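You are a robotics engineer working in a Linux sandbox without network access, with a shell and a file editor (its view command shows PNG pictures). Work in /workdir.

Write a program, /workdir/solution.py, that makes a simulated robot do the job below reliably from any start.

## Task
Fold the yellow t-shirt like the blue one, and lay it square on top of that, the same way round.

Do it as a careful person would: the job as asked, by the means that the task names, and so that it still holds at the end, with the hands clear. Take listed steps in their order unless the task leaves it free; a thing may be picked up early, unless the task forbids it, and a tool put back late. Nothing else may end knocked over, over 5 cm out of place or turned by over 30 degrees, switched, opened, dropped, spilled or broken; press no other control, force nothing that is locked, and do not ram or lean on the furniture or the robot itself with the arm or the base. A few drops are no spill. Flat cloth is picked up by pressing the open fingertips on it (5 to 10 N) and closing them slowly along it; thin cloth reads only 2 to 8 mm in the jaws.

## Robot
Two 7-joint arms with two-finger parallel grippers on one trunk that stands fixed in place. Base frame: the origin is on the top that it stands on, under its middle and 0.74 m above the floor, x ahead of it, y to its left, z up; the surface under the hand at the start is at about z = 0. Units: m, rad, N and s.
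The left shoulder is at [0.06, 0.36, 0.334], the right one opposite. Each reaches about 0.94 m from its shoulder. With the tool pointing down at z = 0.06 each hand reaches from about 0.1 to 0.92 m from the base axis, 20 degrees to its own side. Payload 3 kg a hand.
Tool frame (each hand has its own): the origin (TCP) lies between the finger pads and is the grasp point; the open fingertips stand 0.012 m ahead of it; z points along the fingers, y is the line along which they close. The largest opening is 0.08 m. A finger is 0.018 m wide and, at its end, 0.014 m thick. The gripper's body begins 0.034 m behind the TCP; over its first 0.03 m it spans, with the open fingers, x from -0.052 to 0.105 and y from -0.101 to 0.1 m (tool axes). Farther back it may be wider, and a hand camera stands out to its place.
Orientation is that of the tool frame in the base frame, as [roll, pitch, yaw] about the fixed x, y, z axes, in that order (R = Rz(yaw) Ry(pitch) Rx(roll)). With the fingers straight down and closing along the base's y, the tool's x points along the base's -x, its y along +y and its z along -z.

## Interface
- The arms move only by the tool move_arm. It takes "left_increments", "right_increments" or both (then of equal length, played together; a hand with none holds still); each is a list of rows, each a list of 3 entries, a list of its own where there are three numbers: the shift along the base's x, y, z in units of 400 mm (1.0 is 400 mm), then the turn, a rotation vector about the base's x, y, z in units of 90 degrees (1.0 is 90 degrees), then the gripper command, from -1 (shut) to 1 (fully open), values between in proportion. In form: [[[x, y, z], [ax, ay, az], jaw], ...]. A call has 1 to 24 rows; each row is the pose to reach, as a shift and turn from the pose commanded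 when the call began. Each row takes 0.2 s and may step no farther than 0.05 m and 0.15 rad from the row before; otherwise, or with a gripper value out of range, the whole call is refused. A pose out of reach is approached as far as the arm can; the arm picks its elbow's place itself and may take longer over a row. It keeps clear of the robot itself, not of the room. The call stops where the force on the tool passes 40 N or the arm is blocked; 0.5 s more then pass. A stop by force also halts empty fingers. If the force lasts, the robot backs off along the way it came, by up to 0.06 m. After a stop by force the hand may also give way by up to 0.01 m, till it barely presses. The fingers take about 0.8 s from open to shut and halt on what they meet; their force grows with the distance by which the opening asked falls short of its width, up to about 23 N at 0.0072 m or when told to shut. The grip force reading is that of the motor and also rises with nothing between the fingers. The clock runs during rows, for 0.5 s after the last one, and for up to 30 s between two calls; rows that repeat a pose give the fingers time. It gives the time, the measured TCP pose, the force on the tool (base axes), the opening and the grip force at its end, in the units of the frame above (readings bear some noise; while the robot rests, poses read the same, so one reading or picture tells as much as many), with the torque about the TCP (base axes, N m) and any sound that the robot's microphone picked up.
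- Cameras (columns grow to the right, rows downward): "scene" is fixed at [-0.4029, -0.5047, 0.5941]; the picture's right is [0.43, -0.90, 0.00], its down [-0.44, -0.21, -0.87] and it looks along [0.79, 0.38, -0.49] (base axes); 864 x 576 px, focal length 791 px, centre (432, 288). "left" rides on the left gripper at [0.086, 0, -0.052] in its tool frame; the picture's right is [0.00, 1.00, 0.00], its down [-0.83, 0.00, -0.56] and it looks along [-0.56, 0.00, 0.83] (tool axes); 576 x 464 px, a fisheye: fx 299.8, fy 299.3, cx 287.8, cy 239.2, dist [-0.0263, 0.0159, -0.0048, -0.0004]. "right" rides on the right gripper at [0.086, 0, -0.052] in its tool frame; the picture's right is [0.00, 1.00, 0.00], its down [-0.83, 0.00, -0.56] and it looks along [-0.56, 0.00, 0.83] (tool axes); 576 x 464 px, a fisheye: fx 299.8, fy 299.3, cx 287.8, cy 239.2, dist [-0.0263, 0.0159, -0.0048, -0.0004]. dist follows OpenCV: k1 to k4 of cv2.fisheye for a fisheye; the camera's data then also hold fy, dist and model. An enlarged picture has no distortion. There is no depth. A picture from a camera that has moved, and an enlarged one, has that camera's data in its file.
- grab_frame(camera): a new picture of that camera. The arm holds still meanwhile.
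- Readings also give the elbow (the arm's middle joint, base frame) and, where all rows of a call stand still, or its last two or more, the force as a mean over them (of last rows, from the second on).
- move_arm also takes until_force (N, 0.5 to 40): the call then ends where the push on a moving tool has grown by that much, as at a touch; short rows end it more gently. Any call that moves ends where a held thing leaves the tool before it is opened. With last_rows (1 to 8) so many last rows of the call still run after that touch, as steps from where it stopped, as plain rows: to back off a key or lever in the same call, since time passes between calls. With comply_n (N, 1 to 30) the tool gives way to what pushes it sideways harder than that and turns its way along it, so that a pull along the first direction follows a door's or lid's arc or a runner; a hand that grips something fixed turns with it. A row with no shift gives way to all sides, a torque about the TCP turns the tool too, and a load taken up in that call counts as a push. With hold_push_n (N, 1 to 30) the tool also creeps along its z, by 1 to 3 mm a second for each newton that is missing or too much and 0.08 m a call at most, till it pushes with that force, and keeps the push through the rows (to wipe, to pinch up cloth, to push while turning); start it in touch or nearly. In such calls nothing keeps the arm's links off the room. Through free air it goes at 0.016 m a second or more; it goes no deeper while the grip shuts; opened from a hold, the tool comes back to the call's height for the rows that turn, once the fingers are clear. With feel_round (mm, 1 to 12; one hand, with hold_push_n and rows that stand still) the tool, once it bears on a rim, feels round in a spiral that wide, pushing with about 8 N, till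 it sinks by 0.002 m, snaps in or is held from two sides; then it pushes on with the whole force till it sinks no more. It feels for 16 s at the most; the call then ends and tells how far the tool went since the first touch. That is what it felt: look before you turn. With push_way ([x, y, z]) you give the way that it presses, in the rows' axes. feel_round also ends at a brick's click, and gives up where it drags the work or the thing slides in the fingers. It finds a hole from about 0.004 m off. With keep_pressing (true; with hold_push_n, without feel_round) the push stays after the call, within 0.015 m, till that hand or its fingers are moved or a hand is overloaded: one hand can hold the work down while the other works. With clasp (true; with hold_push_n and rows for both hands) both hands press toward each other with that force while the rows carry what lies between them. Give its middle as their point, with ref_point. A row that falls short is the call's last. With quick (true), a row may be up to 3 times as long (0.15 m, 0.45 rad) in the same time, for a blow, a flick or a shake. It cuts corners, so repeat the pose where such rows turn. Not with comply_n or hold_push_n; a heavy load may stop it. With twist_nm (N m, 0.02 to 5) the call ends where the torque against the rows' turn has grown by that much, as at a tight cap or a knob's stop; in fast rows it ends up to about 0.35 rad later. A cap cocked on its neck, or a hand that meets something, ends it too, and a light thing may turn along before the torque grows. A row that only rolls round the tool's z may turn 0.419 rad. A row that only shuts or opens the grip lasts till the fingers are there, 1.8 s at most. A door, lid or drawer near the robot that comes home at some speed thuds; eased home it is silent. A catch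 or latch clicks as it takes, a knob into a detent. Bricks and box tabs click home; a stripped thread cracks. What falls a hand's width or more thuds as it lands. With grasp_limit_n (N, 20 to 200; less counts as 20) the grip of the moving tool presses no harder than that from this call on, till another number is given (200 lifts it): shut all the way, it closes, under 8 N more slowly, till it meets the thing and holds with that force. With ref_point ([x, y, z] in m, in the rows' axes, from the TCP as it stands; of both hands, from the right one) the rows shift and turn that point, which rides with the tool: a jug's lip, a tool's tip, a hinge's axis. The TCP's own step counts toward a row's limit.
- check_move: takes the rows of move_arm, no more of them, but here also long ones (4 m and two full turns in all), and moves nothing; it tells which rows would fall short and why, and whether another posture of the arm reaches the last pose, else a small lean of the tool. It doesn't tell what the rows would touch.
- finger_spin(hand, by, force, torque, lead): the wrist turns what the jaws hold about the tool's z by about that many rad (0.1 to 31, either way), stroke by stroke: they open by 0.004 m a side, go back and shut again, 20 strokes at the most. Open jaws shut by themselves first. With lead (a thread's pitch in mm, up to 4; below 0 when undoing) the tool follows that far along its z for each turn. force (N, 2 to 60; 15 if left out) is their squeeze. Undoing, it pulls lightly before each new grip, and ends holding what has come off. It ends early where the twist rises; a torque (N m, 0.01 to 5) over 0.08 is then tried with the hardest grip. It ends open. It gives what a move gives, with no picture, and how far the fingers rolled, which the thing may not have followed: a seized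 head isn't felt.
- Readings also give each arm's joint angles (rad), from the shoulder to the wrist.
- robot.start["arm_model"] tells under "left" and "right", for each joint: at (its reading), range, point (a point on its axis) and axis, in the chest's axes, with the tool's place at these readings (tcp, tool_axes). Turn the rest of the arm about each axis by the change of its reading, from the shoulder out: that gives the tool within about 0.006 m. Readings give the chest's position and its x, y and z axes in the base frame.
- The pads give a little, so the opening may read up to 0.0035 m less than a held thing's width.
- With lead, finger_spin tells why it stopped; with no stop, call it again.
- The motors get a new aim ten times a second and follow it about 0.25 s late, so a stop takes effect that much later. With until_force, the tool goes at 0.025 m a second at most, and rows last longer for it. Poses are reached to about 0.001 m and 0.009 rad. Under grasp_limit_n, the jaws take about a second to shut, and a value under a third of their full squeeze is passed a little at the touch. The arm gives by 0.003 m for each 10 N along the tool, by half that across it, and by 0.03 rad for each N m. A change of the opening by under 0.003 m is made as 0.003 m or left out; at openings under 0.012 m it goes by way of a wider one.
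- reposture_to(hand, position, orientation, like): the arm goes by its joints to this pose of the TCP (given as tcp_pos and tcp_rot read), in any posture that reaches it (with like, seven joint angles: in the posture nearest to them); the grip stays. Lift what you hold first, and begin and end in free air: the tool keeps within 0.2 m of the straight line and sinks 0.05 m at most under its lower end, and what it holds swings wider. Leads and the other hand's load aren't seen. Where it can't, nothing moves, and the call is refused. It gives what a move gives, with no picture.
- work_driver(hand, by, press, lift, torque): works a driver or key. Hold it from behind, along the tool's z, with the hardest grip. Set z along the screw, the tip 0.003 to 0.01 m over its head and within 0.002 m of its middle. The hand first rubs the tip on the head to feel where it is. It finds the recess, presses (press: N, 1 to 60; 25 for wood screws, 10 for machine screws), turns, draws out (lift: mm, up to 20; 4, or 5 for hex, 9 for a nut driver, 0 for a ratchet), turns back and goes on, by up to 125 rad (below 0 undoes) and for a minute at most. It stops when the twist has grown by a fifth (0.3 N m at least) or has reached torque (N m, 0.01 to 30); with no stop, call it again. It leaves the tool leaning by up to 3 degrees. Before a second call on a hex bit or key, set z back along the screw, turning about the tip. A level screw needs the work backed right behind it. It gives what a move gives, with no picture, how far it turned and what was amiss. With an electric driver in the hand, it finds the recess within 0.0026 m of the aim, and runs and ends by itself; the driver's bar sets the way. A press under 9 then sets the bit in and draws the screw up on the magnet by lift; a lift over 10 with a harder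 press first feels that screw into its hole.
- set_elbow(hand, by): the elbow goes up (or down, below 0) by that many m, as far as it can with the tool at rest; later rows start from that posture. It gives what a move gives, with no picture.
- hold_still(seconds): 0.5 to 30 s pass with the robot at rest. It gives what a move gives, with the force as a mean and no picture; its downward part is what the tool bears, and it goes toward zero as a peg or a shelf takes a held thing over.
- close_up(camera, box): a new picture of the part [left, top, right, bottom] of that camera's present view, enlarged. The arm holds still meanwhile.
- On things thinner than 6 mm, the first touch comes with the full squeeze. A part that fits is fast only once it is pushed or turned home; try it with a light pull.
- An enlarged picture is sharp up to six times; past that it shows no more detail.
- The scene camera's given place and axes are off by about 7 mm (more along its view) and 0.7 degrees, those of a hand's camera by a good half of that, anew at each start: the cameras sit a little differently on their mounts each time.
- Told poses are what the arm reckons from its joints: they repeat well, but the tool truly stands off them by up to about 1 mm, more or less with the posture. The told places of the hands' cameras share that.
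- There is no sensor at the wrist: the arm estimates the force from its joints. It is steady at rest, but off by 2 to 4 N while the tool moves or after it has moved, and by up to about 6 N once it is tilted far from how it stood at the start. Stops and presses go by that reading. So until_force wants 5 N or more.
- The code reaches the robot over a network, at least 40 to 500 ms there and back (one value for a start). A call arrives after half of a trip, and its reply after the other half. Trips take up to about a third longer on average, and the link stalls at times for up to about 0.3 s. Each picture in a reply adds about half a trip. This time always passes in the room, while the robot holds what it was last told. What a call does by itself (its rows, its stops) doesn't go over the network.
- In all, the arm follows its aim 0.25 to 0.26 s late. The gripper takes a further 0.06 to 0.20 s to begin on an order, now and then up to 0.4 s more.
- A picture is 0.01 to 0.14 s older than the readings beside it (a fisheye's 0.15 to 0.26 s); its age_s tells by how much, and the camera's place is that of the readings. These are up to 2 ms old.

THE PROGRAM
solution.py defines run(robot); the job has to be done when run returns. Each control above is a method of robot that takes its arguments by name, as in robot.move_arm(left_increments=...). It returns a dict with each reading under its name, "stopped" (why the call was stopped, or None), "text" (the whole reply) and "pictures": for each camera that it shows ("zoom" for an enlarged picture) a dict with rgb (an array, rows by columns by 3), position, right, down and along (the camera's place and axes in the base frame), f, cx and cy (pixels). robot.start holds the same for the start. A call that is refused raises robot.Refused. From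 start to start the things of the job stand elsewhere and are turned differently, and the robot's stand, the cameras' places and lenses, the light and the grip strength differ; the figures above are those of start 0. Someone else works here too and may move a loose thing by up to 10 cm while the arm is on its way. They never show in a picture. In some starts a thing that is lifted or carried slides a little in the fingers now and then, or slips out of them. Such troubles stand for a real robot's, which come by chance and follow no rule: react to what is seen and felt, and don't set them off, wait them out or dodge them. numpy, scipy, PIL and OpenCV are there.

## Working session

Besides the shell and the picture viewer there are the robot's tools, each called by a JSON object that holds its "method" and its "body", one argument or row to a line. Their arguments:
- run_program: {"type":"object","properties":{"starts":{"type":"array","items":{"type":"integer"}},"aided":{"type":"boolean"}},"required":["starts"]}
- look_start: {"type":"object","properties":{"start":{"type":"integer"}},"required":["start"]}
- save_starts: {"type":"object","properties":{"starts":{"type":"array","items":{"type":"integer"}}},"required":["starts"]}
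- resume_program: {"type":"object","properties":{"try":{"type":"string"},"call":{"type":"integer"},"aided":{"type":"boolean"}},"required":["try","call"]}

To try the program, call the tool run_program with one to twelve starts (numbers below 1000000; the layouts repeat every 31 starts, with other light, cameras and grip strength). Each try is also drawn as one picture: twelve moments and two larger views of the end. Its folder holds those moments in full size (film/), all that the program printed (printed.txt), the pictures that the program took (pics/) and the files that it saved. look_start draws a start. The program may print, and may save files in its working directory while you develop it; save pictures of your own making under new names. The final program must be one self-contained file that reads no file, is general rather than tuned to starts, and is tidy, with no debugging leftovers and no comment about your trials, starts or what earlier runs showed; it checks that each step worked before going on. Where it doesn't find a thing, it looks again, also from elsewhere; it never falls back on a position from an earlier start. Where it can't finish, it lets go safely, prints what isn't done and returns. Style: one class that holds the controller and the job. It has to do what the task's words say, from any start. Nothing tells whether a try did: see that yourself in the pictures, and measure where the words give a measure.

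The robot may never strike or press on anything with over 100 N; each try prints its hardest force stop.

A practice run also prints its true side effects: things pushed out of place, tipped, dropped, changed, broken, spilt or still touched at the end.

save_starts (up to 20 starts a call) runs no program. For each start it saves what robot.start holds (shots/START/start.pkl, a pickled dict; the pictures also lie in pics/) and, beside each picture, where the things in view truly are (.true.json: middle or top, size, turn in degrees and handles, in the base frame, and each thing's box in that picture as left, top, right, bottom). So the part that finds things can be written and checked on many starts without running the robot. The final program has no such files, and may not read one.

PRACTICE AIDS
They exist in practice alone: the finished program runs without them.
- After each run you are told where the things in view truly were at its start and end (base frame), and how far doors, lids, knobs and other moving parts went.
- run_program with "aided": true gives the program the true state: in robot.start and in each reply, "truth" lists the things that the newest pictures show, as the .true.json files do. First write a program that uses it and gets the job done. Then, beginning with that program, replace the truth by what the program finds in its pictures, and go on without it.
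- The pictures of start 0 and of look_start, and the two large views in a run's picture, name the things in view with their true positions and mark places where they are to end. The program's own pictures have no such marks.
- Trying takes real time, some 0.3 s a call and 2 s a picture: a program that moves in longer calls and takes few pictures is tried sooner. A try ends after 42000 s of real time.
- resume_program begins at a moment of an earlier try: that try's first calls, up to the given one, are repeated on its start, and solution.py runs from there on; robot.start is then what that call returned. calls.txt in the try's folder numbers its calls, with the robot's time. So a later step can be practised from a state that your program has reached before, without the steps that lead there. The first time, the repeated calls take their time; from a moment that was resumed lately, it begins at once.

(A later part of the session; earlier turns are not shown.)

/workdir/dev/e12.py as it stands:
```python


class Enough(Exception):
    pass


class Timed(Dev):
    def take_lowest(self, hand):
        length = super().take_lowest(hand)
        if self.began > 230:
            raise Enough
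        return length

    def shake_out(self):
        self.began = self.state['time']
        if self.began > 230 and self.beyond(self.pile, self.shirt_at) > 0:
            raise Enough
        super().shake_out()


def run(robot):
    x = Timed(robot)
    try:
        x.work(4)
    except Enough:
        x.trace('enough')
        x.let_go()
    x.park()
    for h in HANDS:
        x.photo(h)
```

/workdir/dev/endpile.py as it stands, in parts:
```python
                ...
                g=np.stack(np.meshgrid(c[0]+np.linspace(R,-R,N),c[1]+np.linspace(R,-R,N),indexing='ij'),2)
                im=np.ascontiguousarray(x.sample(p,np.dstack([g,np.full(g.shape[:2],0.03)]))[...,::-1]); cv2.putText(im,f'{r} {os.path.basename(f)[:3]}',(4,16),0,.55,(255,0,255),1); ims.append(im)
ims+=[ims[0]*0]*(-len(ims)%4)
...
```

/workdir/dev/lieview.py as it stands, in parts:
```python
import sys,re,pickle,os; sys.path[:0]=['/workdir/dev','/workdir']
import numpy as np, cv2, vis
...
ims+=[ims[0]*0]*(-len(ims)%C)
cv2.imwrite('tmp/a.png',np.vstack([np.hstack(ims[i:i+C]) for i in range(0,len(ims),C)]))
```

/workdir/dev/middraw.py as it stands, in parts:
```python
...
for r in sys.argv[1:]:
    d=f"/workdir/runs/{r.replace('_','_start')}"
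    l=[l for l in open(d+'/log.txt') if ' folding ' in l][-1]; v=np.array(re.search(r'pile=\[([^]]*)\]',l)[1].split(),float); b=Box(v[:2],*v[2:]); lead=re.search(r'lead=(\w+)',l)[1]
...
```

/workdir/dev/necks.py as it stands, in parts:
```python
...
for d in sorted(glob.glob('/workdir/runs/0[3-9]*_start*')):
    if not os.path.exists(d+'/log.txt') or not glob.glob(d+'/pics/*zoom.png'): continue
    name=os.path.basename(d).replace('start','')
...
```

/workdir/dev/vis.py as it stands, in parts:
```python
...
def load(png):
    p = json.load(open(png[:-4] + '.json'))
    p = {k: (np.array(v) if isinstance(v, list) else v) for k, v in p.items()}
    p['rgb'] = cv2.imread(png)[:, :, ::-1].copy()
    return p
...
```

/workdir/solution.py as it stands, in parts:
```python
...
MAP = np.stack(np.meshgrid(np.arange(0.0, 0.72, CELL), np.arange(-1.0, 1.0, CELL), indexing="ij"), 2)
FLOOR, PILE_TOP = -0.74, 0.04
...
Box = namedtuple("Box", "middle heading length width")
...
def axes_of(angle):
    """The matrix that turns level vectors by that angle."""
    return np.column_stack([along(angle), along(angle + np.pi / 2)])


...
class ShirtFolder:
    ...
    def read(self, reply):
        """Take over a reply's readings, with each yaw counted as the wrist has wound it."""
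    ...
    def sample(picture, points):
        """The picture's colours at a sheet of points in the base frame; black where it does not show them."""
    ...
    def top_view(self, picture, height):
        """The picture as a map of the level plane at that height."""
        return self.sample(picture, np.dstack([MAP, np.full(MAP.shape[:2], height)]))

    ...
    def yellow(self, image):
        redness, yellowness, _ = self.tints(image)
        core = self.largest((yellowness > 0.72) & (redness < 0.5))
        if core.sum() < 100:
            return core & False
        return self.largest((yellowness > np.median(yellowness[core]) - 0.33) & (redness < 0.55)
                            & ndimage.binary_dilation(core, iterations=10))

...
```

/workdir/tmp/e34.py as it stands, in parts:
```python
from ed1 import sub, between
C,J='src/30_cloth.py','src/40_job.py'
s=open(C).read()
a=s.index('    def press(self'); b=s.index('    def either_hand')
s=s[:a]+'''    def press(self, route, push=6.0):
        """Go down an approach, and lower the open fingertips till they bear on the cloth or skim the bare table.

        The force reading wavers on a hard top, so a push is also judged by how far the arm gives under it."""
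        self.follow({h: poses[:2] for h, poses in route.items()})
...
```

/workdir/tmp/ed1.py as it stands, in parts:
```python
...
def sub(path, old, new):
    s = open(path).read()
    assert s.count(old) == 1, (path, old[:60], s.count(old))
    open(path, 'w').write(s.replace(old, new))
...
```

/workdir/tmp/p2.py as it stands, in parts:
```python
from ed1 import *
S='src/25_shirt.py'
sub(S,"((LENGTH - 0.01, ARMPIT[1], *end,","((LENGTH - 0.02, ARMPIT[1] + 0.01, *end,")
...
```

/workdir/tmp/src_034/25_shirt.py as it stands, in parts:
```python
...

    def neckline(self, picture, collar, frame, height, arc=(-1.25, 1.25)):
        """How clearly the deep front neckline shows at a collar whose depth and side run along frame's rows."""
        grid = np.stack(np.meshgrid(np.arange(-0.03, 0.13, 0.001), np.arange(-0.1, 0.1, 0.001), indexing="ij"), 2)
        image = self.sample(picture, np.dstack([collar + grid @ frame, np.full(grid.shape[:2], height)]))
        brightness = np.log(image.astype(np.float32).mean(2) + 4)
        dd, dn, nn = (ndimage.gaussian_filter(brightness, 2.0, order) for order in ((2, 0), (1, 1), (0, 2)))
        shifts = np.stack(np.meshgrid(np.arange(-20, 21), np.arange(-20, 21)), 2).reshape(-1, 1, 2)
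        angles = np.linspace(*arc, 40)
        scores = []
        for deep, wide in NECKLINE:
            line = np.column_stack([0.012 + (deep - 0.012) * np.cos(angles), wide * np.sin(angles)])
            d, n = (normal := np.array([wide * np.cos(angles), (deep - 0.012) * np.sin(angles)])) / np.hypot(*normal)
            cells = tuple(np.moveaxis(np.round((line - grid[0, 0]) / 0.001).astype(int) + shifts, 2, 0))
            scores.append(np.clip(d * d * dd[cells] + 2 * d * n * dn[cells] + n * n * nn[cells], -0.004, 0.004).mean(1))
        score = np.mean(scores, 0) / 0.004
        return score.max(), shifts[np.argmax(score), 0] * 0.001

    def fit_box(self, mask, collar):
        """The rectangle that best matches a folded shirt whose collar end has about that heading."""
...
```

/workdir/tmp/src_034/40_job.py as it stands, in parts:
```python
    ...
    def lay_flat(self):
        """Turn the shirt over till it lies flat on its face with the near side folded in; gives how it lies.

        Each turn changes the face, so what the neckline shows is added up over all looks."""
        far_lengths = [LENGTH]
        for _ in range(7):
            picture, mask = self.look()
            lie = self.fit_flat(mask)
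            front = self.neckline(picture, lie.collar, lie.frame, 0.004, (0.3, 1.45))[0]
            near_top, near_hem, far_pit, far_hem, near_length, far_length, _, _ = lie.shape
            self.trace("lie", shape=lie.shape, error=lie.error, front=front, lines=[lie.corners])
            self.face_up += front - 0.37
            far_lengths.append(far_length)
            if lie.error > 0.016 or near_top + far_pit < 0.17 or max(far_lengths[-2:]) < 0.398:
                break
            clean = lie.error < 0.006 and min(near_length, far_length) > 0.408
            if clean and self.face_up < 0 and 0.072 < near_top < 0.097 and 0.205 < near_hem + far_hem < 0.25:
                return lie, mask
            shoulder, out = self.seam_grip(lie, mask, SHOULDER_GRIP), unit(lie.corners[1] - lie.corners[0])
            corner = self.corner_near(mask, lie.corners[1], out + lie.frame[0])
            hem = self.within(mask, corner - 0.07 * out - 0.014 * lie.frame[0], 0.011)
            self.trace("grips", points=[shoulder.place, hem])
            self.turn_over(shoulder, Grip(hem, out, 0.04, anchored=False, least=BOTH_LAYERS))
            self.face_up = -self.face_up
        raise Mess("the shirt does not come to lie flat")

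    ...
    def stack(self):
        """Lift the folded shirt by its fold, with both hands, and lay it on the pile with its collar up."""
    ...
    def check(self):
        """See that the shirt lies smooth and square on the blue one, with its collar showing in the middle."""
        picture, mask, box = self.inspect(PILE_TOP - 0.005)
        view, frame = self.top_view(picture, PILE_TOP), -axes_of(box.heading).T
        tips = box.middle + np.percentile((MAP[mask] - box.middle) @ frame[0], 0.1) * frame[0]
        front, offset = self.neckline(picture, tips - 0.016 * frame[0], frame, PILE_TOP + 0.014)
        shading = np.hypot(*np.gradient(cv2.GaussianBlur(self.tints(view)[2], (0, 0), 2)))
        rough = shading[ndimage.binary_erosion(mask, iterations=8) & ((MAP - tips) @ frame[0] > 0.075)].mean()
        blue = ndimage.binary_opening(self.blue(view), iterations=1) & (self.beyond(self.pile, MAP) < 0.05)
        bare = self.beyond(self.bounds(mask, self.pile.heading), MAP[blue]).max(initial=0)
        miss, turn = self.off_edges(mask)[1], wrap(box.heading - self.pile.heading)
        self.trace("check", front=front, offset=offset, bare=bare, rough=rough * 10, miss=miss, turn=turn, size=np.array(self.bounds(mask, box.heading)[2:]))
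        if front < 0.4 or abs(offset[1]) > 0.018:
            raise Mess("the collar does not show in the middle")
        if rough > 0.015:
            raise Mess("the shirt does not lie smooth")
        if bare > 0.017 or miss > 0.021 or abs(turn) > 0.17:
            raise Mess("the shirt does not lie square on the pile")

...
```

```bash
cd /workdir && for s in 91 90 37 73; do echo == $s; grep -E "packet|square|check|carry|folding|strip|TROUBLE" runs/034_start$s/log.txt | cut -c1-260; done; for s in 40 47; do echo == $s; grep -E "packet|square|check|carry|folding|strip|TROUBLE" runs/033_start$s/log.txt | cut -c1-260; done
```

```text
== 91
 370.8  2685 strip box=[ 0.3   -0.373 -1.679  0.419  0.159] over=0.006
 419.2  2837 packet box=[ 0.324 -0.197 -1.728  0.207  0.162] over=0.006 fill=1.012
 419.2  2837 carry hang=0.18 gaps=[0.037 0.036] options=[([0.0, 0.0, 0.0, 0.0, 0.0], 'left'), ([0.0, 0.0, 0.0, 0.0, 0.0], 'right'), ([0.0, 0.0, 0.0, -0.03, 0.02], 'left')]
 474.9  3055 folding lead=left drawn=[0. 0.] pile=[0.231 0.071 2.603 0.214 0.177] end=[-2.058 -0.206 -0.317  0.897 -0.092  0.077]
 501.2  3320 square miss=0.014 shift=[0.001 0.005] turn=-0.014
 501.2  3322 packet box=[0.238 0.072 2.617 0.213 0.18 ] over=0.011 fill=1.009
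 501.2  3327 check front=0.749 offset=[-0.003  0.003] bare=0.0 rough=0.08399999886751175 miss=0.014 turn=0.014 size=[0.226 0.196]
== 90
 319.4  1898 strip box=[ 0.36  -0.072 -1.564  0.425  0.175] over=0.008
 367.7  2114 packet box=[ 0.342 -0.083 -1.597  0.204  0.189] over=0.011 fill=1.016
 367.7  2114 carry hang=0.177 gaps=[0.036 0.046] options=[([0.16, 0.05, 0.62, 0.06, 0.19], 'right'), ([0.17, 0.09, 0.35, 0.06, 0.21], 'right'), ([0.0, 0.0, 0.0, 0.0, 0.3], 'left')]
 385.4  2206 folding lead=right drawn=[-0.209 -0.061] pile=[ 0.289 -0.54  -0.232  0.215  0.177] end=[-1.141 -0.433  0.361 -1.123  0.182  0.374]
 416.6  2561 square miss=0.025 shift=[-0.022 -0.009] turn=0.007
 435.9  2712 square miss=0.017 shift=[-0.005 -0.003] turn=0.009
 435.9  2714 packet box=[ 0.292 -0.54  -0.239  0.225  0.194] over=0.01 fill=1.01
 435.9  2714 state TROUBLE check the shirt is not folded neatly l:[ 0.38   0.308  0.52  -0.002  0.351  0.002] F[0.0, -1.6, -0.4] w=0.078 q=[0.1, -0.5, 0.1, 2.0, 0.1, 1.9, 0.1] r:[ 0.36  -0.534  0.521  0.002  0.351 -0.002] F[-0.5, -0.1, -0.4] w=0.0801 q=[-0.2, 
 457.5  2861 state TROUBLE shake_out the shirt does not hang from the hand l:[ 0.401  0.25   0.34  -1.508  0.271 -0.201] F[0.4, 0.6, -0.2] w=0.078 q=[0.4, -0.4, 0.0, 2.4, -0.1, 1.4, -1.1] r:[ 0.379 -0.05   0.549 -0.002  0.014  0.007] F[-0.6, 0.2, -1.4] w=0.007
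== 37
 165.7  1095 state TROUBLE open_out a pinch caught too little l:[ 0.589  0.324  0.04  -0.8   -0.066 -0.007] F[-11.5, 0.3, -5.9] w=0.0254 q=[-0.0, 0.5, 0.1, 2.3, 0.0, 0.3, -0.8] r:[ 0.379 -0.34   0.519  0.004  0.345  0.006] F[-0.3, 0.3, -0.3] w=0.0799 q=[0.1, -
 376.4  2358 strip box=[0.357 0.342 1.553 0.414 0.163] over=0.005
 412.2  2526 packet box=[0.355 0.13  1.581 0.21  0.166] over=0.005 fill=1.004
 412.2  2526 carry hang=0.184 gaps=[0.037 0.036] options=[([0.14, -0.01, 0.11, 0.0, 0.04], 'left'), ([0.18, 0.01, -0.27, 0.0, 0.05], 'left'), ([0.04, 0.13, 0.0, 0.0, 0.1], 'right')]
 458.7  2699 folding lead=left drawn=[-0.139  0.017] pile=[ 0.207 -0.136  0.61   0.216  0.179] end=[-1.01  -0.254  0.371  2.266 -0.368 -0.035]
 485.1  2966 square miss=0.019 shift=[-0.006  0.019] turn=0.068
 506.8  3082 square miss=0.019 shift=[-0.006  0.009] turn=0.027
 541.2  3221 packet box=[ 0.208 -0.139  0.557  0.204  0.198] over=0.013 fill=1.0
 541.2  3221 state TROUBLE check the shirt is not folded neatly l:[ 0.38   0.34   0.52   0.004  0.351 -0.002] F[-1.2, -0.3, -0.2] w=0.0795 q=[-0.6, -0.5, 0.4, 2.0, 0.2, 2.0, -0.2] r:[ 0.361 -0.136  0.52   0.008  0.352  0.004] F[-0.3, -1.2, -2.0] w=0.0799 q=[0.
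== 73
 241.1  1548 strip box=[ 0.377 -0.069 -1.581  0.416  0.169] over=0.008
 288.7  1788 packet box=[ 0.374 -0.087 -1.594  0.205  0.176] over=0.007 fill=1.015
 288.7  1788 carry hang=0.182 gaps=[0.036 0.037] options=[([0.07, -0.03, 0.36, 0.03, 0.28], 'right'), ([0.1, -0.03, 0.46, 0.06, 0.29], 'right'), ([-0.01, -0.1, 0.45, 0.0, 0.31], 'left')]
 315.7  1927 state TROUBLE stack a pinch caught too little l:[ 0.305  0.021  0.047 -0.027 -0.052 -0.112] F[1.4, -1.8, 2.3] w=0.0249 q=[0.6, 0.3, 0.2, 2.7, -0.5, 0.0, 1.3] r:[ 0.448  0.018  0.048  2.978 -0.384  0.109] F[0.0, -0.9, 0.6] w=0.0249 q=[0.4, 0.6, 0.3
 330.4  1963 packet box=[ 0.373 -0.085 -1.567  0.206  0.175] over=0.004 fill=1.016
 330.4  1963 carry hang=0.182 gaps=[0.037 0.036] options=[([0.07, -0.03, 0.36, 0.0, 0.29], 'right'), ([0.09, -0.01, 0.21, 0.0, 0.3], 'right'), ([-0.01, -0.1, 0.45, 0.0, 0.32], 'left')]
 359.8  2087 folding lead=right drawn=[-0.089  0.041] pile=[ 0.311 -0.465 -0.545  0.216  0.178] end=[-1.803 -0.128  0.334  1.4   -0.323 -0.268]
 386.6  2396 square miss=0.017 shift=[-0.009 -0.   ] turn=0.079
 386.6  2398 packet box=[ 0.323 -0.462 -0.62   0.211  0.186] over=0.017 fill=0.995
 386.6  2398 state TROUBLE check the shirt is not folded neatly l:[ 0.38   0.308  0.52   0.001  0.351 -0.006] F[-0.2, -1.7, 1.9] w=0.078 q=[0.1, -0.5, 0.0, 2.0, 0.1, 1.9, 0.1] r:[ 0.36  -0.465  0.52  -0.001  0.353 -0.006] F[-1.4, -1.8, -1.0] w=0.0776 q=[-0.6, 
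== 40
 246.2  1472 strip box=[ 0.305 -0.373 -1.686  0.415  0.161] over=0.008
 286.6  1663 packet box=[ 0.337 -0.083 -1.723  0.202  0.165] over=0.005 fill=1.017
 286.6  1663 carry hang=0.176 gaps=[0.036 0.04 ] options=[([0.0, 0.0, 0.0, 0.0, 0.0], 'left'), ([0.0, 0.0, 0.0, 0.0, 0.0], 'right'), ([0.0, 0.0, 0.0, -0.03, 0.02], 'left')]
 332.4  1818 folding lead=left drawn=[0. 0.] pile=[ 0.358  0.29  -2.992  0.216  0.179] end=[ 1.897  0.485  0.331  1.546 -0.236  0.424]
 365.7  2128 square miss=0.014 shift=[-0.004  0.005] turn=0.039
 365.7  2129 packet box=[ 0.354  0.293 -3.026  0.223  0.169] over=0.01 fill=1.013
 365.7  2136 check front=0.87 offset=[-0.002  0.004] bare=0.0 rough=0.06300000101327896 miss=0.013 turn=-0.034 size=[0.234 0.188]
== 47
 224.5  1397 strip box=[ 0.304 -0.365 -1.639  0.423  0.155] over=0.006
 272.7  1622 packet box=[ 0.309 -0.089 -1.692  0.21   0.161] over=0.008 fill=1.011
 272.7  1622 carry hang=0.189 gaps=[0.036 0.036] options=[([0.0, 0.0, 0.0, 0.0, 0.07], 'left'), ([0.0, 0.0, 0.0, 0.0, 0.07], 'right'), ([0.0, 0.0, 0.0, -0.03, 0.09], 'left')]
 316.8  1736 folding lead=left drawn=[0. 0.] pile=[ 0.323  0.317 -3.129  0.214  0.176] end=[-1.517 -0.192 -0.563  1.564 -0.242  0.387]
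 347.6  1990 square miss=0.014 shift=[0.004 0.003] turn=-0.029
 347.6  1992 packet box=[ 0.332  0.317 -3.097  0.209  0.18 ] over=0.016 fill=1.005
 347.6  1992 state TROUBLE check the shirt is not folded neatly l:[0.361 0.316 0.52  0.    0.353 0.001] F[0.6, 1.0, -2.7] w=0.08 q=[-0.0, -0.5, 0.1, 2.1, 0.1, 2.0, 0.1] r:[ 0.381 -0.34   0.52  -0.001  0.345  0.001] F[-1.1, -0.3, -0.2] w=0.08 q=[0.0, -0.5, 0.0,
```

```bash
cd /workdir && cat > tmp/e.py <<'EOF'
from ed1 import *
P='src/25_shirt.py'
sub(P,'''    def neckline(self, picture, collar, frame, height, arc=(-1.25, 1.25)):
        """How clearly the deep front neckline shows at a collar whose depth and side run along frame's rows."""''','''    def neckline(self, picture, collar, frame, height, arc, leeway):
        """How clearly an arc of the deep front neckline shows, and how far off within a leeway in millimetres, at a
        collar whose depth and side run along frame's rows."""''')
sub(P,'''np.stack(np.meshgrid(np.arange(-20, 21), np.arange(-20, 21)), 2).reshape(-1, 1, 2)''','''np.array(list(product(range(-leeway, leeway + 1), repeat=2)))[:, None]''')
sub(P,'''-0.004, 0.004).mean(1))
        score = np.mean(scores, 0) / 0.004''','''-0.008, 0.008).mean(1))
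        score = np.mean(scores, 0) / 0.008''')
P='src/40_job.py'
sub(P,'0.004, (0.3, 1.45))[0]','0.004, (0.8, 1.3), 8)[0]')
sub(P,'front - 0.37','front - 0.42')
sub(P,'frame, PILE_TOP + 0.014)','frame, PILE_TOP + 0.014, (-1.25, 1.25), 20)')
EOF
PYTHONPATH=tmp python tmp/e.py && dev/build.sh dev/e12.py && cat > dev/oncheck.py <<'EOF'
"""evaluate the check's measures on all zoom pictures in which the yellow shirt lies on the pile"""
import sys,re; sys.path[:0]=['/workdir/dev','/workdir']
import numpy as np, cv2, glob, vis, os
from solution import *
np.set_printoptions(precision=3,suppress=True,linewidth=200)
class X(ShirtFolder):
    def __init__(s): pass
    def trace(s,*w,**k):
        k.pop('lines',0); print('   ',w[0],*(f'{a}={np.round(b,3)}' for a,b in k.items()))
    def look(s,height=.004): return s.p,s.yellow(s.top_view(s.p,height))
    def inspect(s,level):
        try: return super().inspect(level)
        except Mess: print('    not neat'); p,m=s.look(level+.01); return p,m,s.fit_box(m,s.collar)
ims=[]
for r in sys.argv[1:]:
    d=f"/workdir/runs/{r.replace('_','_start')}"; L=open(d+'/log.txt').read()
    v=np.array(re.findall(r'folding.* pile=\[([^]]*)\]',L)[-1].split(),float); x=X(); x.pile=Box(v[:2],*v[2:])
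    for f in sorted(glob.glob(d+'/pics/*zoom.png'))[-6:]:
        x.p=vis.load(f); m=x.look(.045)[1]
        if not m.any() or np.linalg.norm(MAP[m].mean(0)-v[:2])>.05: continue
        if getattr(x,'last',None) is not None and (m^x.last).sum()<60: continue
        x.last=m; x.collar=v[2]; print(r,os.path.basename(f))
        try: x.check(); print('    OK')
        except Mess as e: print('   ',e)
        R=.16; N=320; g=np.stack(np.meshgrid(np.linspace(R,-R,N),np.linspace(R,-R,N),indexing='ij'),2)@axes_of(v[2]).T+v[:2]
        im=np.ascontiguousarray(x.sample(x.p,np.dstack([g,np.full(g.shape[:2],0.045)]))[...,::-1]); cv2.putText(im,f'{r} {os.path.basename(f)[:3]}',(4,16),0,.55,(255,0,255),1)
        h=(np.array([v[4],v[3]])/2/R*N/2).astype(int); cv2.rectangle(im,tuple(N//2-h),tuple(N//2+h),(255,255,0),1); ims.append(im)
ims+=[ims[0]*0]*(-len(ims)%5)
cv2.imwrite('tmp/a.png',np.vstack([np.hstack(ims[i:i+5]) for i in range(0,len(ims),5)]))
EOF
python dev/oncheck.py 033_40 034_91 034_90 034_37 034_73 033_47 032_31 032_42 032_43
```

```text
033_40 169_zoom.png
    packet box=[ 0.354  0.293 -3.031  0.224  0.169] over=0.011 fill=1.011
    check front=0.74 offset=[-0.002  0.003] bare=0.0 rough=0.06300000101327896 miss=0.014 turn=-0.039 size=[0.234 0.188]
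    OK
034_91 229_zoom.png
    packet box=[0.238 0.072 2.617 0.213 0.18 ] over=0.011 fill=1.009
    check front=0.673 offset=[-0.004  0.004] bare=0.0 rough=0.08500000089406967 miss=0.014 turn=0.014 size=[0.225 0.196]
    OK
034_90 189_zoom.png
    packet box=[ 0.309 -0.535 -0.239  0.211  0.194] over=0.01 fill=1.009
    not neat
    check front=0.383 offset=[-0.007  0.003] bare=0.019 rough=0.09600000083446503 miss=0.024 turn=-0.007 size=[0.222 0.202]
    the collar does not show in the middle
034_90 199_zoom.png
    packet box=[ 0.291 -0.54  -0.241  0.225  0.194] over=0.009 fill=1.008
    not neat
    check front=0.383 offset=[0.007 0.002] bare=0.0 rough=0.10700000077486038 miss=0.017 turn=-0.009 size=[0.236 0.206]
    the collar does not show in the middle
034_90 201_zoom.png
    packet box=[ 0.292 -0.54  -0.239  0.225  0.194] over=0.01 fill=1.01
    not neat
    check front=0.373 offset=[0.007 0.002] bare=0.0 rough=0.1080000028014183 miss=0.017 turn=-0.007 size=[0.236 0.206]
    the collar does not show in the middle
034_90 207_zoom.png
    packet box=[ 0.292 -0.54  -0.237  0.226  0.194] over=0.009 fill=1.008
    not neat
    check front=0.383 offset=[0.007 0.002] bare=0.0 rough=0.1080000028014183 miss=0.017 turn=-0.005 size=[0.236 0.206]
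    the collar does not show in the middle
034_37 236_zoom.png
    packet box=[ 0.222 -0.147  0.542  0.214  0.17 ] over=0.007 fill=1.009
    check front=0.354 offset=[ 0.008 -0.02 ] bare=0.023 rough=0.12099999934434891 miss=0.019 turn=-0.068 size=[0.225 0.175]
    the collar does not show in the middle
034_37 247_zoom.png
    packet box=[ 0.213 -0.14   0.583  0.21   0.19 ] over=0.01 fill=1.002
    check front=0.058 offset=[-0.013 -0.006] bare=0.001 rough=0.13699999451637268 miss=0.019 turn=-0.027 size=[0.221 0.2  ]
    the collar does not show in the middle
034_37 259_zoom.png
    packet box=[ 0.208 -0.139  0.557  0.204  0.198] over=0.013 fill=1.0
    not neat
    check front=0.119 offset=[0.012 0.018] bare=0.002 rough=0.15000000596046448 miss=0.019 turn=-0.053 size=[0.219 0.214]
    the collar does not show in the middle
034_37 265_zoom.png
    packet box=[ 0.207 -0.138  0.561  0.205  0.198] over=0.013 fill=0.999
    not neat
    check front=0.135 offset=[0.011 0.019] bare=0.002 rough=0.1469999998807907 miss=0.018 turn=-0.049 size=[0.219 0.214]
    the collar does not show in the middle
034_73 185_zoom.png
    packet box=[ 0.323 -0.462 -0.625  0.211  0.186] over=0.017 fill=0.995
    not neat
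    check front=0.72 offset=[0.006 0.008] bare=0.04 rough=0.12200000137090683 miss=0.017 turn=-0.08 size=[0.227 0.208]
    the shirt does not lie square on the pile
034_73 187_zoom.png
    packet box=[ 0.323 -0.462 -0.62   0.211  0.186] over=0.017 fill=0.995
    not neat
    check front=0.712 offset=[0.006 0.009] bare=0.04 rough=0.12399999797344208 miss=0.017 turn=-0.075 size=[0.227 0.208]
    the shirt does not lie square on the pile
034_73 193_zoom.png
    packet box=[ 0.323 -0.463 -0.619  0.211  0.187] over=0.018 fill=0.993
    not neat
    check front=0.726 offset=[0.006 0.008] bare=0.039 rough=0.12399999797344208 miss=0.018 turn=-0.074 size=[0.228 0.209]
    the shirt does not lie square on the pile
033_47 153_zoom.png
    packet box=[ 0.331  0.317 -3.1    0.21   0.18 ] over=0.016 fill=1.004
    not neat
    check front=0.245 offset=[-0.016  0.019] bare=0.0 rough=0.08299999684095383 miss=0.014 turn=0.029 size=[0.222 0.201]
    the collar does not show in the middle
032_31 168_zoom.png
    packet box=[ 0.207 -0.582  0.151  0.217  0.185] over=0.012 fill=1.004
    check front=0.305 offset=[0.004 0.02 ] bare=0.013 rough=0.10000000149011612 miss=0.03 turn=0.074 size=[0.23 0.19]
    the collar does not show in the middle
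032_31 179_zoom.png
    packet box=[ 0.22  -0.586  0.124  0.218  0.195] over=0.013 fill=0.984
    not neat
    check front=0.358 offset=[-0.016  0.02 ] bare=0.0 rough=0.18299999833106995 miss=0.029 turn=0.047 size=[0.232 0.205]
    the collar does not show in the middle
032_42 193_zoom.png
    packet box=[ 0.277 -0.419 -0.421  0.209  0.193] over=0.01 fill=1.0
    check front=0.443 offset=[0.    0.004] bare=0.028 rough=0.09399999678134918 miss=0.044 turn=0.126 size=[0.224 0.201]
    the shirt does not lie square on the pile
032_42 206_zoom.png
    packet box=[ 0.283 -0.44  -0.358  0.211  0.206] over=0.012 fill=0.997
    not neat
    check front=0.376 offset=[-0.012  0.012] bare=0.002 rough=0.24300000071525574 miss=0.044 turn=0.189 size=[0.23  0.222]
    the collar does not show in the middle
032_42 218_zoom.png
    packet box=[ 0.284 -0.442 -0.429  0.213  0.202] over=0.014 fill=0.989
    not neat
    check front=0.142 offset=[-0.006  0.02 ] bare=0.0 rough=0.2529999911785126 miss=0.038 turn=0.118 size=[0.234 0.215]
    the collar does not show in the middle
032_42 229_zoom.png
    packet box=[ 0.288 -0.445 -0.434  0.215  0.205] over=0.017 fill=0.981
    not neat
    check front=0.138 offset=[-0.016 -0.007] bare=0.0 rough=0.24899999797344208 miss=0.031 turn=0.113 size=[0.234 0.218]
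    the collar does not show in the middle
032_43 169_zoom.png
    packet box=[ 0.29  -0.508  0.647  0.209  0.196] over=0.01 fill=1.011
    not neat
    check front=0.727 offset=[0.    0.011] bare=0.016 rough=0.09700000286102295 miss=0.03 turn=0.093 size=[0.22  0.205]
    the shirt does not lie square on the pile
032_43 181_zoom.png
    packet box=[ 0.307 -0.503  0.557  0.214  0.195] over=0.009 fill=1.003
    not neat
    check front=0.542 offset=[-0.002  0.013] bare=0.0 rough=0.08100000023841858 miss=0.02 turn=0.003 size=[0.224 0.202]
    OK
```

View /workdir/tmp/a.png

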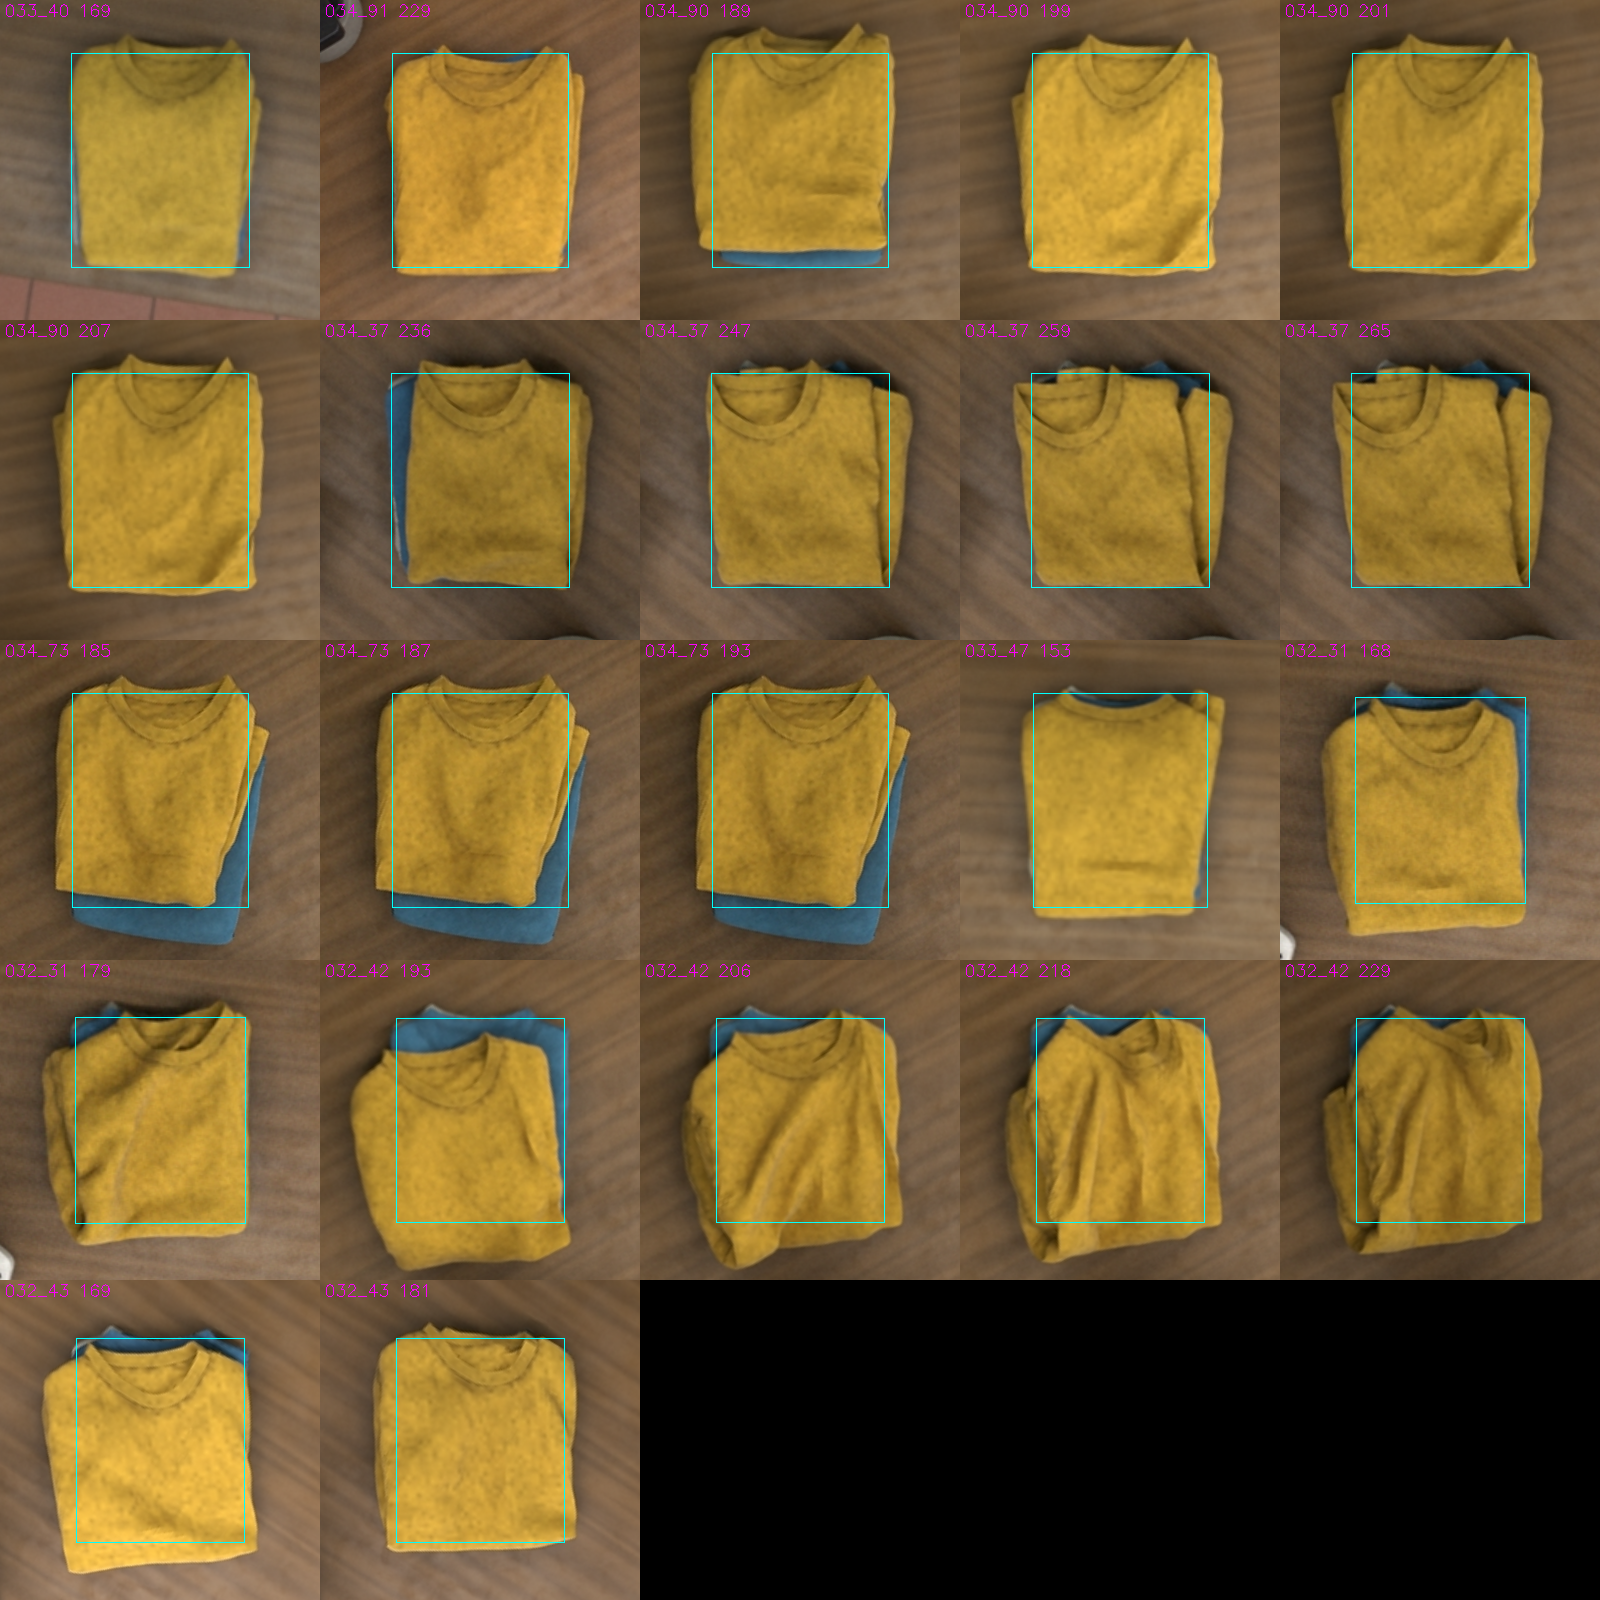

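```bash
cd /workdir && python - <<'EOF'
import re,numpy as np
for r in '033_40 034_91 034_90 034_37 034_73 033_47 032_31 032_42 032_43'.split():
    print(r)
    for l in open(f"runs/{r.replace('_','_start')}/log.txt"):
        m=re.search(r"top ([\d.]+) rect (\[\[.*?\]\])",l)
        if m and float(m[1])<.1 and float(l.split()[0])>250:
            c=np.array(eval(m[2])); s=sorted(np.linalg.norm(np.diff(c[:3],axis=0),axis=1).round(3))
            print('   ',l.split()[0],'top',m[1],s,c.mean(0).round(3))
        if ' packet ' in l or ' square ' in l or ' check ' in l: print('   ',l.strip()[:150])
EOF
grep -h "folded" runs/034_start90/log.txt | tail -3; cat shots/0/pics/*scene*.true.json 2>/dev/null | head -60 | tr -d '\n ' | cut -c1-1500
```

```text
033_40
    286.6  1663 packet box=[ 0.337 -0.083 -1.723  0.202  0.165] over=0.005 fill=1.017
    351.3 top 0.082 [np.float64(0.148), np.float64(0.204)] [0.343 0.289]
    365.7 top 0.079 [np.float64(0.143), np.float64(0.229)] [0.351 0.287]
    365.7  2128 square miss=0.014 shift=[-0.004  0.005] turn=0.039
    365.7  2129 packet box=[ 0.354  0.293 -3.026  0.223  0.169] over=0.01 fill=1.013
    365.7  2136 check front=0.87 offset=[-0.002  0.004] bare=0.0 rough=0.06300000101327896 miss=0.013 turn=-0.034 size=[0.234 0.188]
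034_91
    419.2  2837 packet box=[ 0.324 -0.197 -1.728  0.207  0.162] over=0.006 fill=1.012
    491.6 top 0.08 [np.float64(0.169), np.float64(0.186)] [0.232 0.073]
    501.2 top 0.075 [np.float64(0.182), np.float64(0.191)] [0.24 0.07]
    501.2  3320 square miss=0.014 shift=[0.001 0.005] turn=-0.014
    501.2  3322 packet box=[0.238 0.072 2.617 0.213 0.18 ] over=0.011 fill=1.009
    501.2  3327 check front=0.749 offset=[-0.003  0.003] bare=0.0 rough=0.08399999886751175 miss=0.014 turn=0.014 size=[0.226 0.196]
034_90
    367.7  2114 packet box=[ 0.342 -0.083 -1.597  0.204  0.189] over=0.011 fill=1.016
    401.5 top 0.084 [np.float64(0.174), np.float64(0.177)] [ 0.456 -0.437]
    416.6 top 0.076 [np.float64(0.173), np.float64(0.2)] [ 0.306 -0.546]
    416.6  2561 square miss=0.025 shift=[-0.022 -0.009] turn=0.007
    435.9 top 0.077 [np.float64(0.175), np.float64(0.202)] [ 0.285 -0.549]
    435.9  2712 square miss=0.017 shift=[-0.005 -0.003] turn=0.009
    435.9  2714 packet box=[ 0.292 -0.54  -0.239  0.225  0.194] over=0.01 fill=1.01
    435.9  2714 state TROUBLE check the shirt is not folded neatly l:[ 0.38   0.308  0.52  -0.002  0.351  0.002] F[0.0, -1.6, -0.4] w=0.078 q=[0.1, -0.5, 
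    470.9 top 0.094 [np.float64(0.049), np.float64(0.187)] [ 0.344 -0.048]
034_37
    412.2  2526 packet box=[0.355 0.13  1.581 0.21  0.166] over=0.005 fill=1.004
    474.4 top 0.081 [np.float64(0.148), np.float64(0.18)] [ 0.358 -0.148]
    485.1 top 0.081 [np.float64(0.156), np.float64(0.199)] [ 0.218 -0.151]
    485.1  2966 square miss=0.019 shift=[-0.006  0.019] turn=0.068
    506.8 top 0.078 [np.float64(0.165), np.float64(0.179)] [ 0.209 -0.148]
    506.8  3082 square miss=0.019 shift=[-0.006  0.009] turn=0.027
    541.2 top 0.078 [np.float64(0.165), np.float64(0.18)] [ 0.205 -0.146]
    541.2  3221 packet box=[ 0.208 -0.139  0.557  0.204  0.198] over=0.013 fill=1.0
    541.2  3221 state TROUBLE check the shirt is not folded neatly l:[ 0.38   0.34   0.52   0.004  0.351 -0.002] F[-1.2, -0.3, -0.2] w=0.0795 q=[-0.6, -0.
    588.6 top 0.084 [np.float64(0.186), np.float64(0.353)] [0.394 0.26 ]
034_73
    288.7  1788 packet box=[ 0.374 -0.087 -1.594  0.205  0.176] over=0.007 fill=1.015
    330.4  1963 packet box=[ 0.373 -0.085 -1.567  0.206  0.175] over=0.004 fill=1.016
    376.3 top 0.087 [np.float64(0.142), np.float64(0.191)] [ 0.408 -0.464]
    376.3 top 0.087 [np.float64(0.142), np.float64(0.191)] [ 0.408 -0.464]
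    386.6 top 0.083 [np.float64(0.18), np.float64(0.19)] [ 0.313 -0.455]
    386.6  2396 square miss=0.017 shift=[-0.009 -0.   ] turn=0.079
    386.6  2398 packet box=[ 0.323 -0.462 -0.62   0.211  0.186] over=0.017 fill=0.995
    386.6  2398 state TROUBLE check the shirt is not folded neatly l:[ 0.38   0.308  0.52   0.001  0.351 -0.006] F[-0.2, -1.7, 1.9] w=0.078 q=[0.1, -0.5, 
    454.9 top 0.068 [np.float64(0.128), np.float64(0.207)] [0.377 0.112]
033_47
    272.7  1622 packet box=[ 0.309 -0.089 -1.692  0.21   0.161] over=0.008 fill=1.011
    335.4 top 0.078 [np.float64(0.152), np.float64(0.195)] [0.324 0.325]
    347.6 top 0.076 [np.float64(0.152), np.float64(0.205)] [0.328 0.325]
    347.6  1990 square miss=0.014 shift=[0.004 0.003] turn=-0.029
    347.6  1992 packet box=[ 0.332  0.317 -3.097  0.209  0.18 ] over=0.016 fill=1.005
    347.6  1992 state TROUBLE check the shirt is not folded neatly l:[0.361 0.316 0.52  0.    0.353 0.001] F[0.6, 1.0, -2.7] w=0.08 q=[-0.0, -0.5, 0.1, 2.
    393.3 top 0.072 [np.float64(0.012), np.float64(0.317)] [ 0.418 -0.15 ]
032_31
    280.3  1658 packet box=[0.351 0.155 1.525 0.206 0.176] over=0.006 fill=1.011
    350.7  2357 packet box=[0.351 0.155 1.526 0.206 0.176] over=0.007 fill=1.01
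    417.2 top 0.089 [np.float64(0.165), np.float64(0.183)] [ 0.408 -0.397]
    440.3 top 0.087 [np.float64(0.165), np.float64(0.193)] [ 0.205 -0.585]
    440.3  2782 square box=[ 0.207 -0.582  0.153  0.215  0.183] shift=[ 0.023 -0.016] turn=-0.076
    461.6 top 0.092 [np.float64(0.167), np.float64(0.204)] [ 0.214 -0.588]
    461.6  2879 square box=[ 0.22  -0.586  0.122  0.216  0.193] shift=[ 0.011 -0.011] turn=-0.045
    461.6  2880 packet box=[ 0.221 -0.586  0.124  0.214  0.192] over=0.012 fill=0.986
    470.4  2885 check front=0.279 offset=[-0.001  0.017] bare=0.011 lowest=[-0.009  0.014]
    470.4  2885 state TROUBLE check the collar does not show in the middle l:[ 0.38   0.339  0.519 -0.004  0.356  0.002] F[0.2, 0.0, 1.5] w=0.08 q=[-0.4, 
032_42
    368.3  1997 packet box=[0.376 0.157 1.553 0.202 0.187] over=0.006 fill=1.016
    410.2 top 0.086 [np.float64(0.174), np.float64(0.178)] [ 0.457 -0.403]
    427.9 top 0.073 [np.float64(0.188), np.float64(0.192)] [ 0.273 -0.426]
    427.9  2374 square box=[ 0.277 -0.419 -0.421  0.207  0.191] shift=[ 0.04  -0.021] turn=-0.126
    453.1 top 0.085 [np.float64(0.192), np.float64(0.209)] [ 0.274 -0.439]
    453.1  2490 square box=[ 0.283 -0.44  -0.363  0.209  0.204] shift=[ 0.024 -0.007] turn=-0.184
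    476.6 top 0.088 [np.float64(0.127), np.float64(0.195)] [ 0.287 -0.463]
    476.6  2567 square box=[ 0.284 -0.442 -0.429  0.211  0.2  ] shift=[ 0.022 -0.006] turn=-0.118
    498.6 top 0.091 [np.float64(0.195), np.float64(0.217)] [ 0.282 -0.44 ]
    498.6  2643 square box=[ 0.289 -0.445 -0.436  0.213  0.203] shift=[ 0.017 -0.006] turn=-0.111
    515.1  2717 state TROUBLE square_up the shirt does not lie square on the pile l:[ 0.38   0.34   0.52  -0.002  0.347  0.   ] F[1.2, 0.4, -0.8] w=0.0777
    520.7 top 0.091 [np.float64(0.194), np.float64(0.223)] [ 0.284 -0.439]
032_43
    288.6  1670 packet box=[0.371 0.148 1.516 0.204 0.187] over=0.01 fill=1.01
    325.9 top 0.089 [np.float64(0.147), np.float64(0.179)] [ 0.378 -0.253]
    342.9 top 0.079 [np.float64(0.183), np.float64(0.185)] [ 0.287 -0.514]
    342.9  1963 square box=[ 0.29  -0.508  0.648  0.207  0.194] shift=[ 0.023 -0.009] turn=-0.094
    362.8 top 0.08 [np.float64(0.181), np.float64(0.185)] [ 0.304 -0.507]
    362.8  2082 square box=[ 0.307 -0.503  0.561  0.212  0.193] shift=[ 0.006 -0.004] turn=-0.008
    365.8  2085 packet box=[ 0.307 -0.503  0.555  0.21   0.192] over=0.008 fill=1.001
    375.2  2093 check front=0.628 offset=[-0.015  0.012] bare=0.0 lowest=[-0.009  0.035]
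    375.2  2093 state TROUBLE check the shirt does not lie square on the pile l:[0.38  0.34  0.521 0.04  0.358 0.004] F[1.0, -0.3, 0.6] w=0.0799 q=[0.1, -
 401.5  2417     folded blue t-shirt [0.287, -0.544, 0.031] {'yaw': -105.0}
 401.5  2417     folded white t-shirt [0.296, -0.544, 0.01] {'yaw': -107.0}
 435.9  2714 state TROUBLE check the shirt is not folded neatly l:[ 0.38   0.308  0.52  -0.002  0.351  0.002] F[0.0, -1.6, -0.4] w=0.078 q=[0.1, -0.5, 0.1, 2.0, 0.1, 1.9, 0.1] r:[ 0.36  -0.534  0.521  0.002  0.351 -0.002] F[-0.5, -0.1, -0.4] w=0.0801 q=[-0.2, -0.4, -0.2, 2.0, -0.2, 1.9, -0.4]
{"time_s":0.0,"things":[{"name":"yellowt-shirt","centre":[0.261,-0.151,0.022],"corners":[[0.161,-0.201,0.015],[0.293,-0.241,0.016],[0.353,-0.089,0.011],[0.173,-0.057,0.005]],"top_z":0.065,"own_corners":[[0.22,-0.189,0.003],[0.263,-0.144,0.002],[0.311,-0.2,0.001],[0.184,-0.055,0.002]],"lies_open":0.22,"neck":[0.294,-0.104,0.002],"box":[285,348,458,477]},{"name":"foldedbluet-shirt","centre":[0.232,-0.598,0.031],"size":[0.189,0.229,0.021],"yaw":-87.0,"tilt":0,"foot_top_z":[0.021,0.042],"box":[703,447,864,576]},{"name":"foldedwhitet-shirt","centre":[0.244,-0.592,0.01],"size":[0.189,0.229,0.021],"yaw":-89.0,"tilt":0,"foot_top_z":[-0.002,0.022],"box":[689,458,710,576]}]}
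```

```bash
cd /workdir && grep -h " lie " runs/034_start37/log.txt runs/034_start90/log.txt runs/034_start91/log.txt runs/034_start73/log.txt runs/033_start40/log.txt | cut -c1-150; cat dev/lieview.py; ls runs/034_start37/pics | grep zoom | tr '\n' ' '; cat dev/crop.py
```

```text
 279.2  1840 lie shape=[0.077 0.155 0.15  0.106 0.374 0.435 0.02  1.044] error=0.005 front=0.268
 313.7  2025 lie shape=[0.088 0.075 0.158 0.158 0.425 0.434 0.053 0.941] error=0.003 front=0.792
 352.0  2233 lie shape=[ 0.091  0.077  0.162  0.154  0.423  0.428 -0.082  0.784] error=0.003 front=0.279
 146.2   930 lie shape=[0.063 0.18  0.148 0.113 0.407 0.444 0.014 0.971] error=0.004 front=0.554
 184.1  1102 lie shape=[ 0.088  0.07   0.158  0.187  0.432  0.435 -0.038  0.899] error=0.003 front=0.418
 221.2  1295 lie shape=[ 0.077  0.11   0.149  0.126  0.435  0.436 -0.148  0.988] error=0.003 front=0.295
 259.9  1561 lie shape=[ 0.086  0.07   0.161  0.177  0.429  0.428 -0.155  0.829] error=0.003 front=0.461
 293.3  1793 lie shape=[ 0.08   0.117  0.143  0.129  0.429  0.441 -0.202  1.056] error=0.003 front=0.322
 299.3  2230 lie shape=[0.091 0.136 0.152 0.128 0.405 0.421 0.046 0.788] error=0.005 front=0.928
 341.0  2482 lie shape=[0.085 0.079 0.152 0.154 0.43  0.429 0.022 0.844] error=0.003 front=0.319
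 143.2   994 lie shape=[0.088 0.169 0.143 0.103 0.402 0.427 0.085 0.83 ] error=0.004 front=0.484
 177.5  1151 lie shape=[0.092 0.083 0.16  0.168 0.423 0.438 0.039 0.878] error=0.002 front=0.476
 215.9  1395 lie shape=[0.087 0.119 0.149 0.128 0.419 0.436 0.022 0.85 ] error=0.003 front=0.354
 137.6  1015 lie shape=[0.084 0.15  0.142 0.096 0.405 0.428 0.071 0.867] error=0.004 front=0.271
 178.8  1198 lie shape=[0.08  0.076 0.16  0.155 0.423 0.434 0.04  0.741] error=0.003 front=0.805
 218.3  1376 lie shape=[0.087 0.094 0.149 0.136 0.424 0.43  0.026 0.825] error=0.002 front=0.251
import sys,re,pickle,os; sys.path[:0]=['/workdir/dev','/workdir']
import numpy as np, cv2, vis
from solution import *
x=ShirtFolder.__new__(ShirtFolder); D=pickle.load(open('/workdir/tmp/necks.pkl','rb')); ims=[]; C=int(os.environ.get('C',3)); st=0.00115*C/3
for a in sys.argv[1:]:
    n,ks=a.split(':')
    for k in map(int,ks.split(',')):
        f,lie,s=D[n][k]; p=vis.load(f)
        grid = np.stack(np.meshgrid(np.arange(-0.02, 0.47, st), np.arange(0.25, -0.18, -st)), 2)
        im=np.ascontiguousarray(x.sample(p, np.dstack([lie.collar + grid @ lie.frame, np.full(grid.shape[:2], .004)]))[...,::-1])
        cv2.putText(im,f'{n}.{k}',(4,14),0,.5,(255,0,255),1); ims.append(im)
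ims+=[ims[0]*0]*(-len(ims)%C)
cv2.imwrite('tmp/a.png',np.vstack([np.hstack(ims[i:i+C]) for i in range(0,len(ims),C)]))
008_zoom.json 008_zoom.png 090_zoom.json 090_zoom.png 104_zoom.json 104_zoom.png 133_zoom.json 133_zoom.png 148_zoom.json 148_zoom.png 163_zoom.json 163_zoom.png 177_zoom.json 177_zoom.png 187_zoom.json 187_zoom.png 207_zoom.json 207_zoom.png 210_zoom.json 210_zoom.png 236_zoom.json 236_zoom.png 247_zoom.json 247_zoom.png 259_zoom.json 259_zoom.png 265_zoom.json 265_zoom.png """crop.py out cols 'run_start:index,index' ... : rectified crops of zoom pictures around the yellow shirt"""
import sys; sys.path[:0]=['/workdir/dev','/workdir']
import numpy as np, cv2, glob, vis, os
from solution import *
x=ShirtFolder.__new__(ShirtFolder); ims=[]; cols=int(sys.argv[2]); R=float(os.environ.get('R',.16)); N=int(os.environ.get('N',400))
for a in sys.argv[3:]:
    r,ks=a.split(':'); z=sorted(glob.glob(f"/workdir/runs/{r.replace('_','_start')}/pics/*zoom.png"))
    for k in map(int,ks.split(',')):
        p=vis.load(z[k]); m=x.yellow(x.top_view(p,.03)); c=MAP[m].mean(0) if m.any() else np.array([.3,0])
        g=np.stack(np.meshgrid(c[0]+np.linspace(R,-R,N),c[1]+np.linspace(R,-R,N),indexing='ij'),2)
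        im=np.ascontiguousarray(x.sample(p,np.dstack([g,np.full(g.shape[:2],0.03)]))[...,::-1])
        cv2.putText(im,f'{r} {os.path.basename(z[k])[:3]}',(4,16),0,.55,(255,0,255),1); ims.append(im)
ims+=[ims[0]*0]*(-len(ims)%cols)
cv2.imwrite(sys.argv[1],np.vstack([np.hstack(ims[i:i+cols]) for i in range(0,len(ims),cols)]))
```

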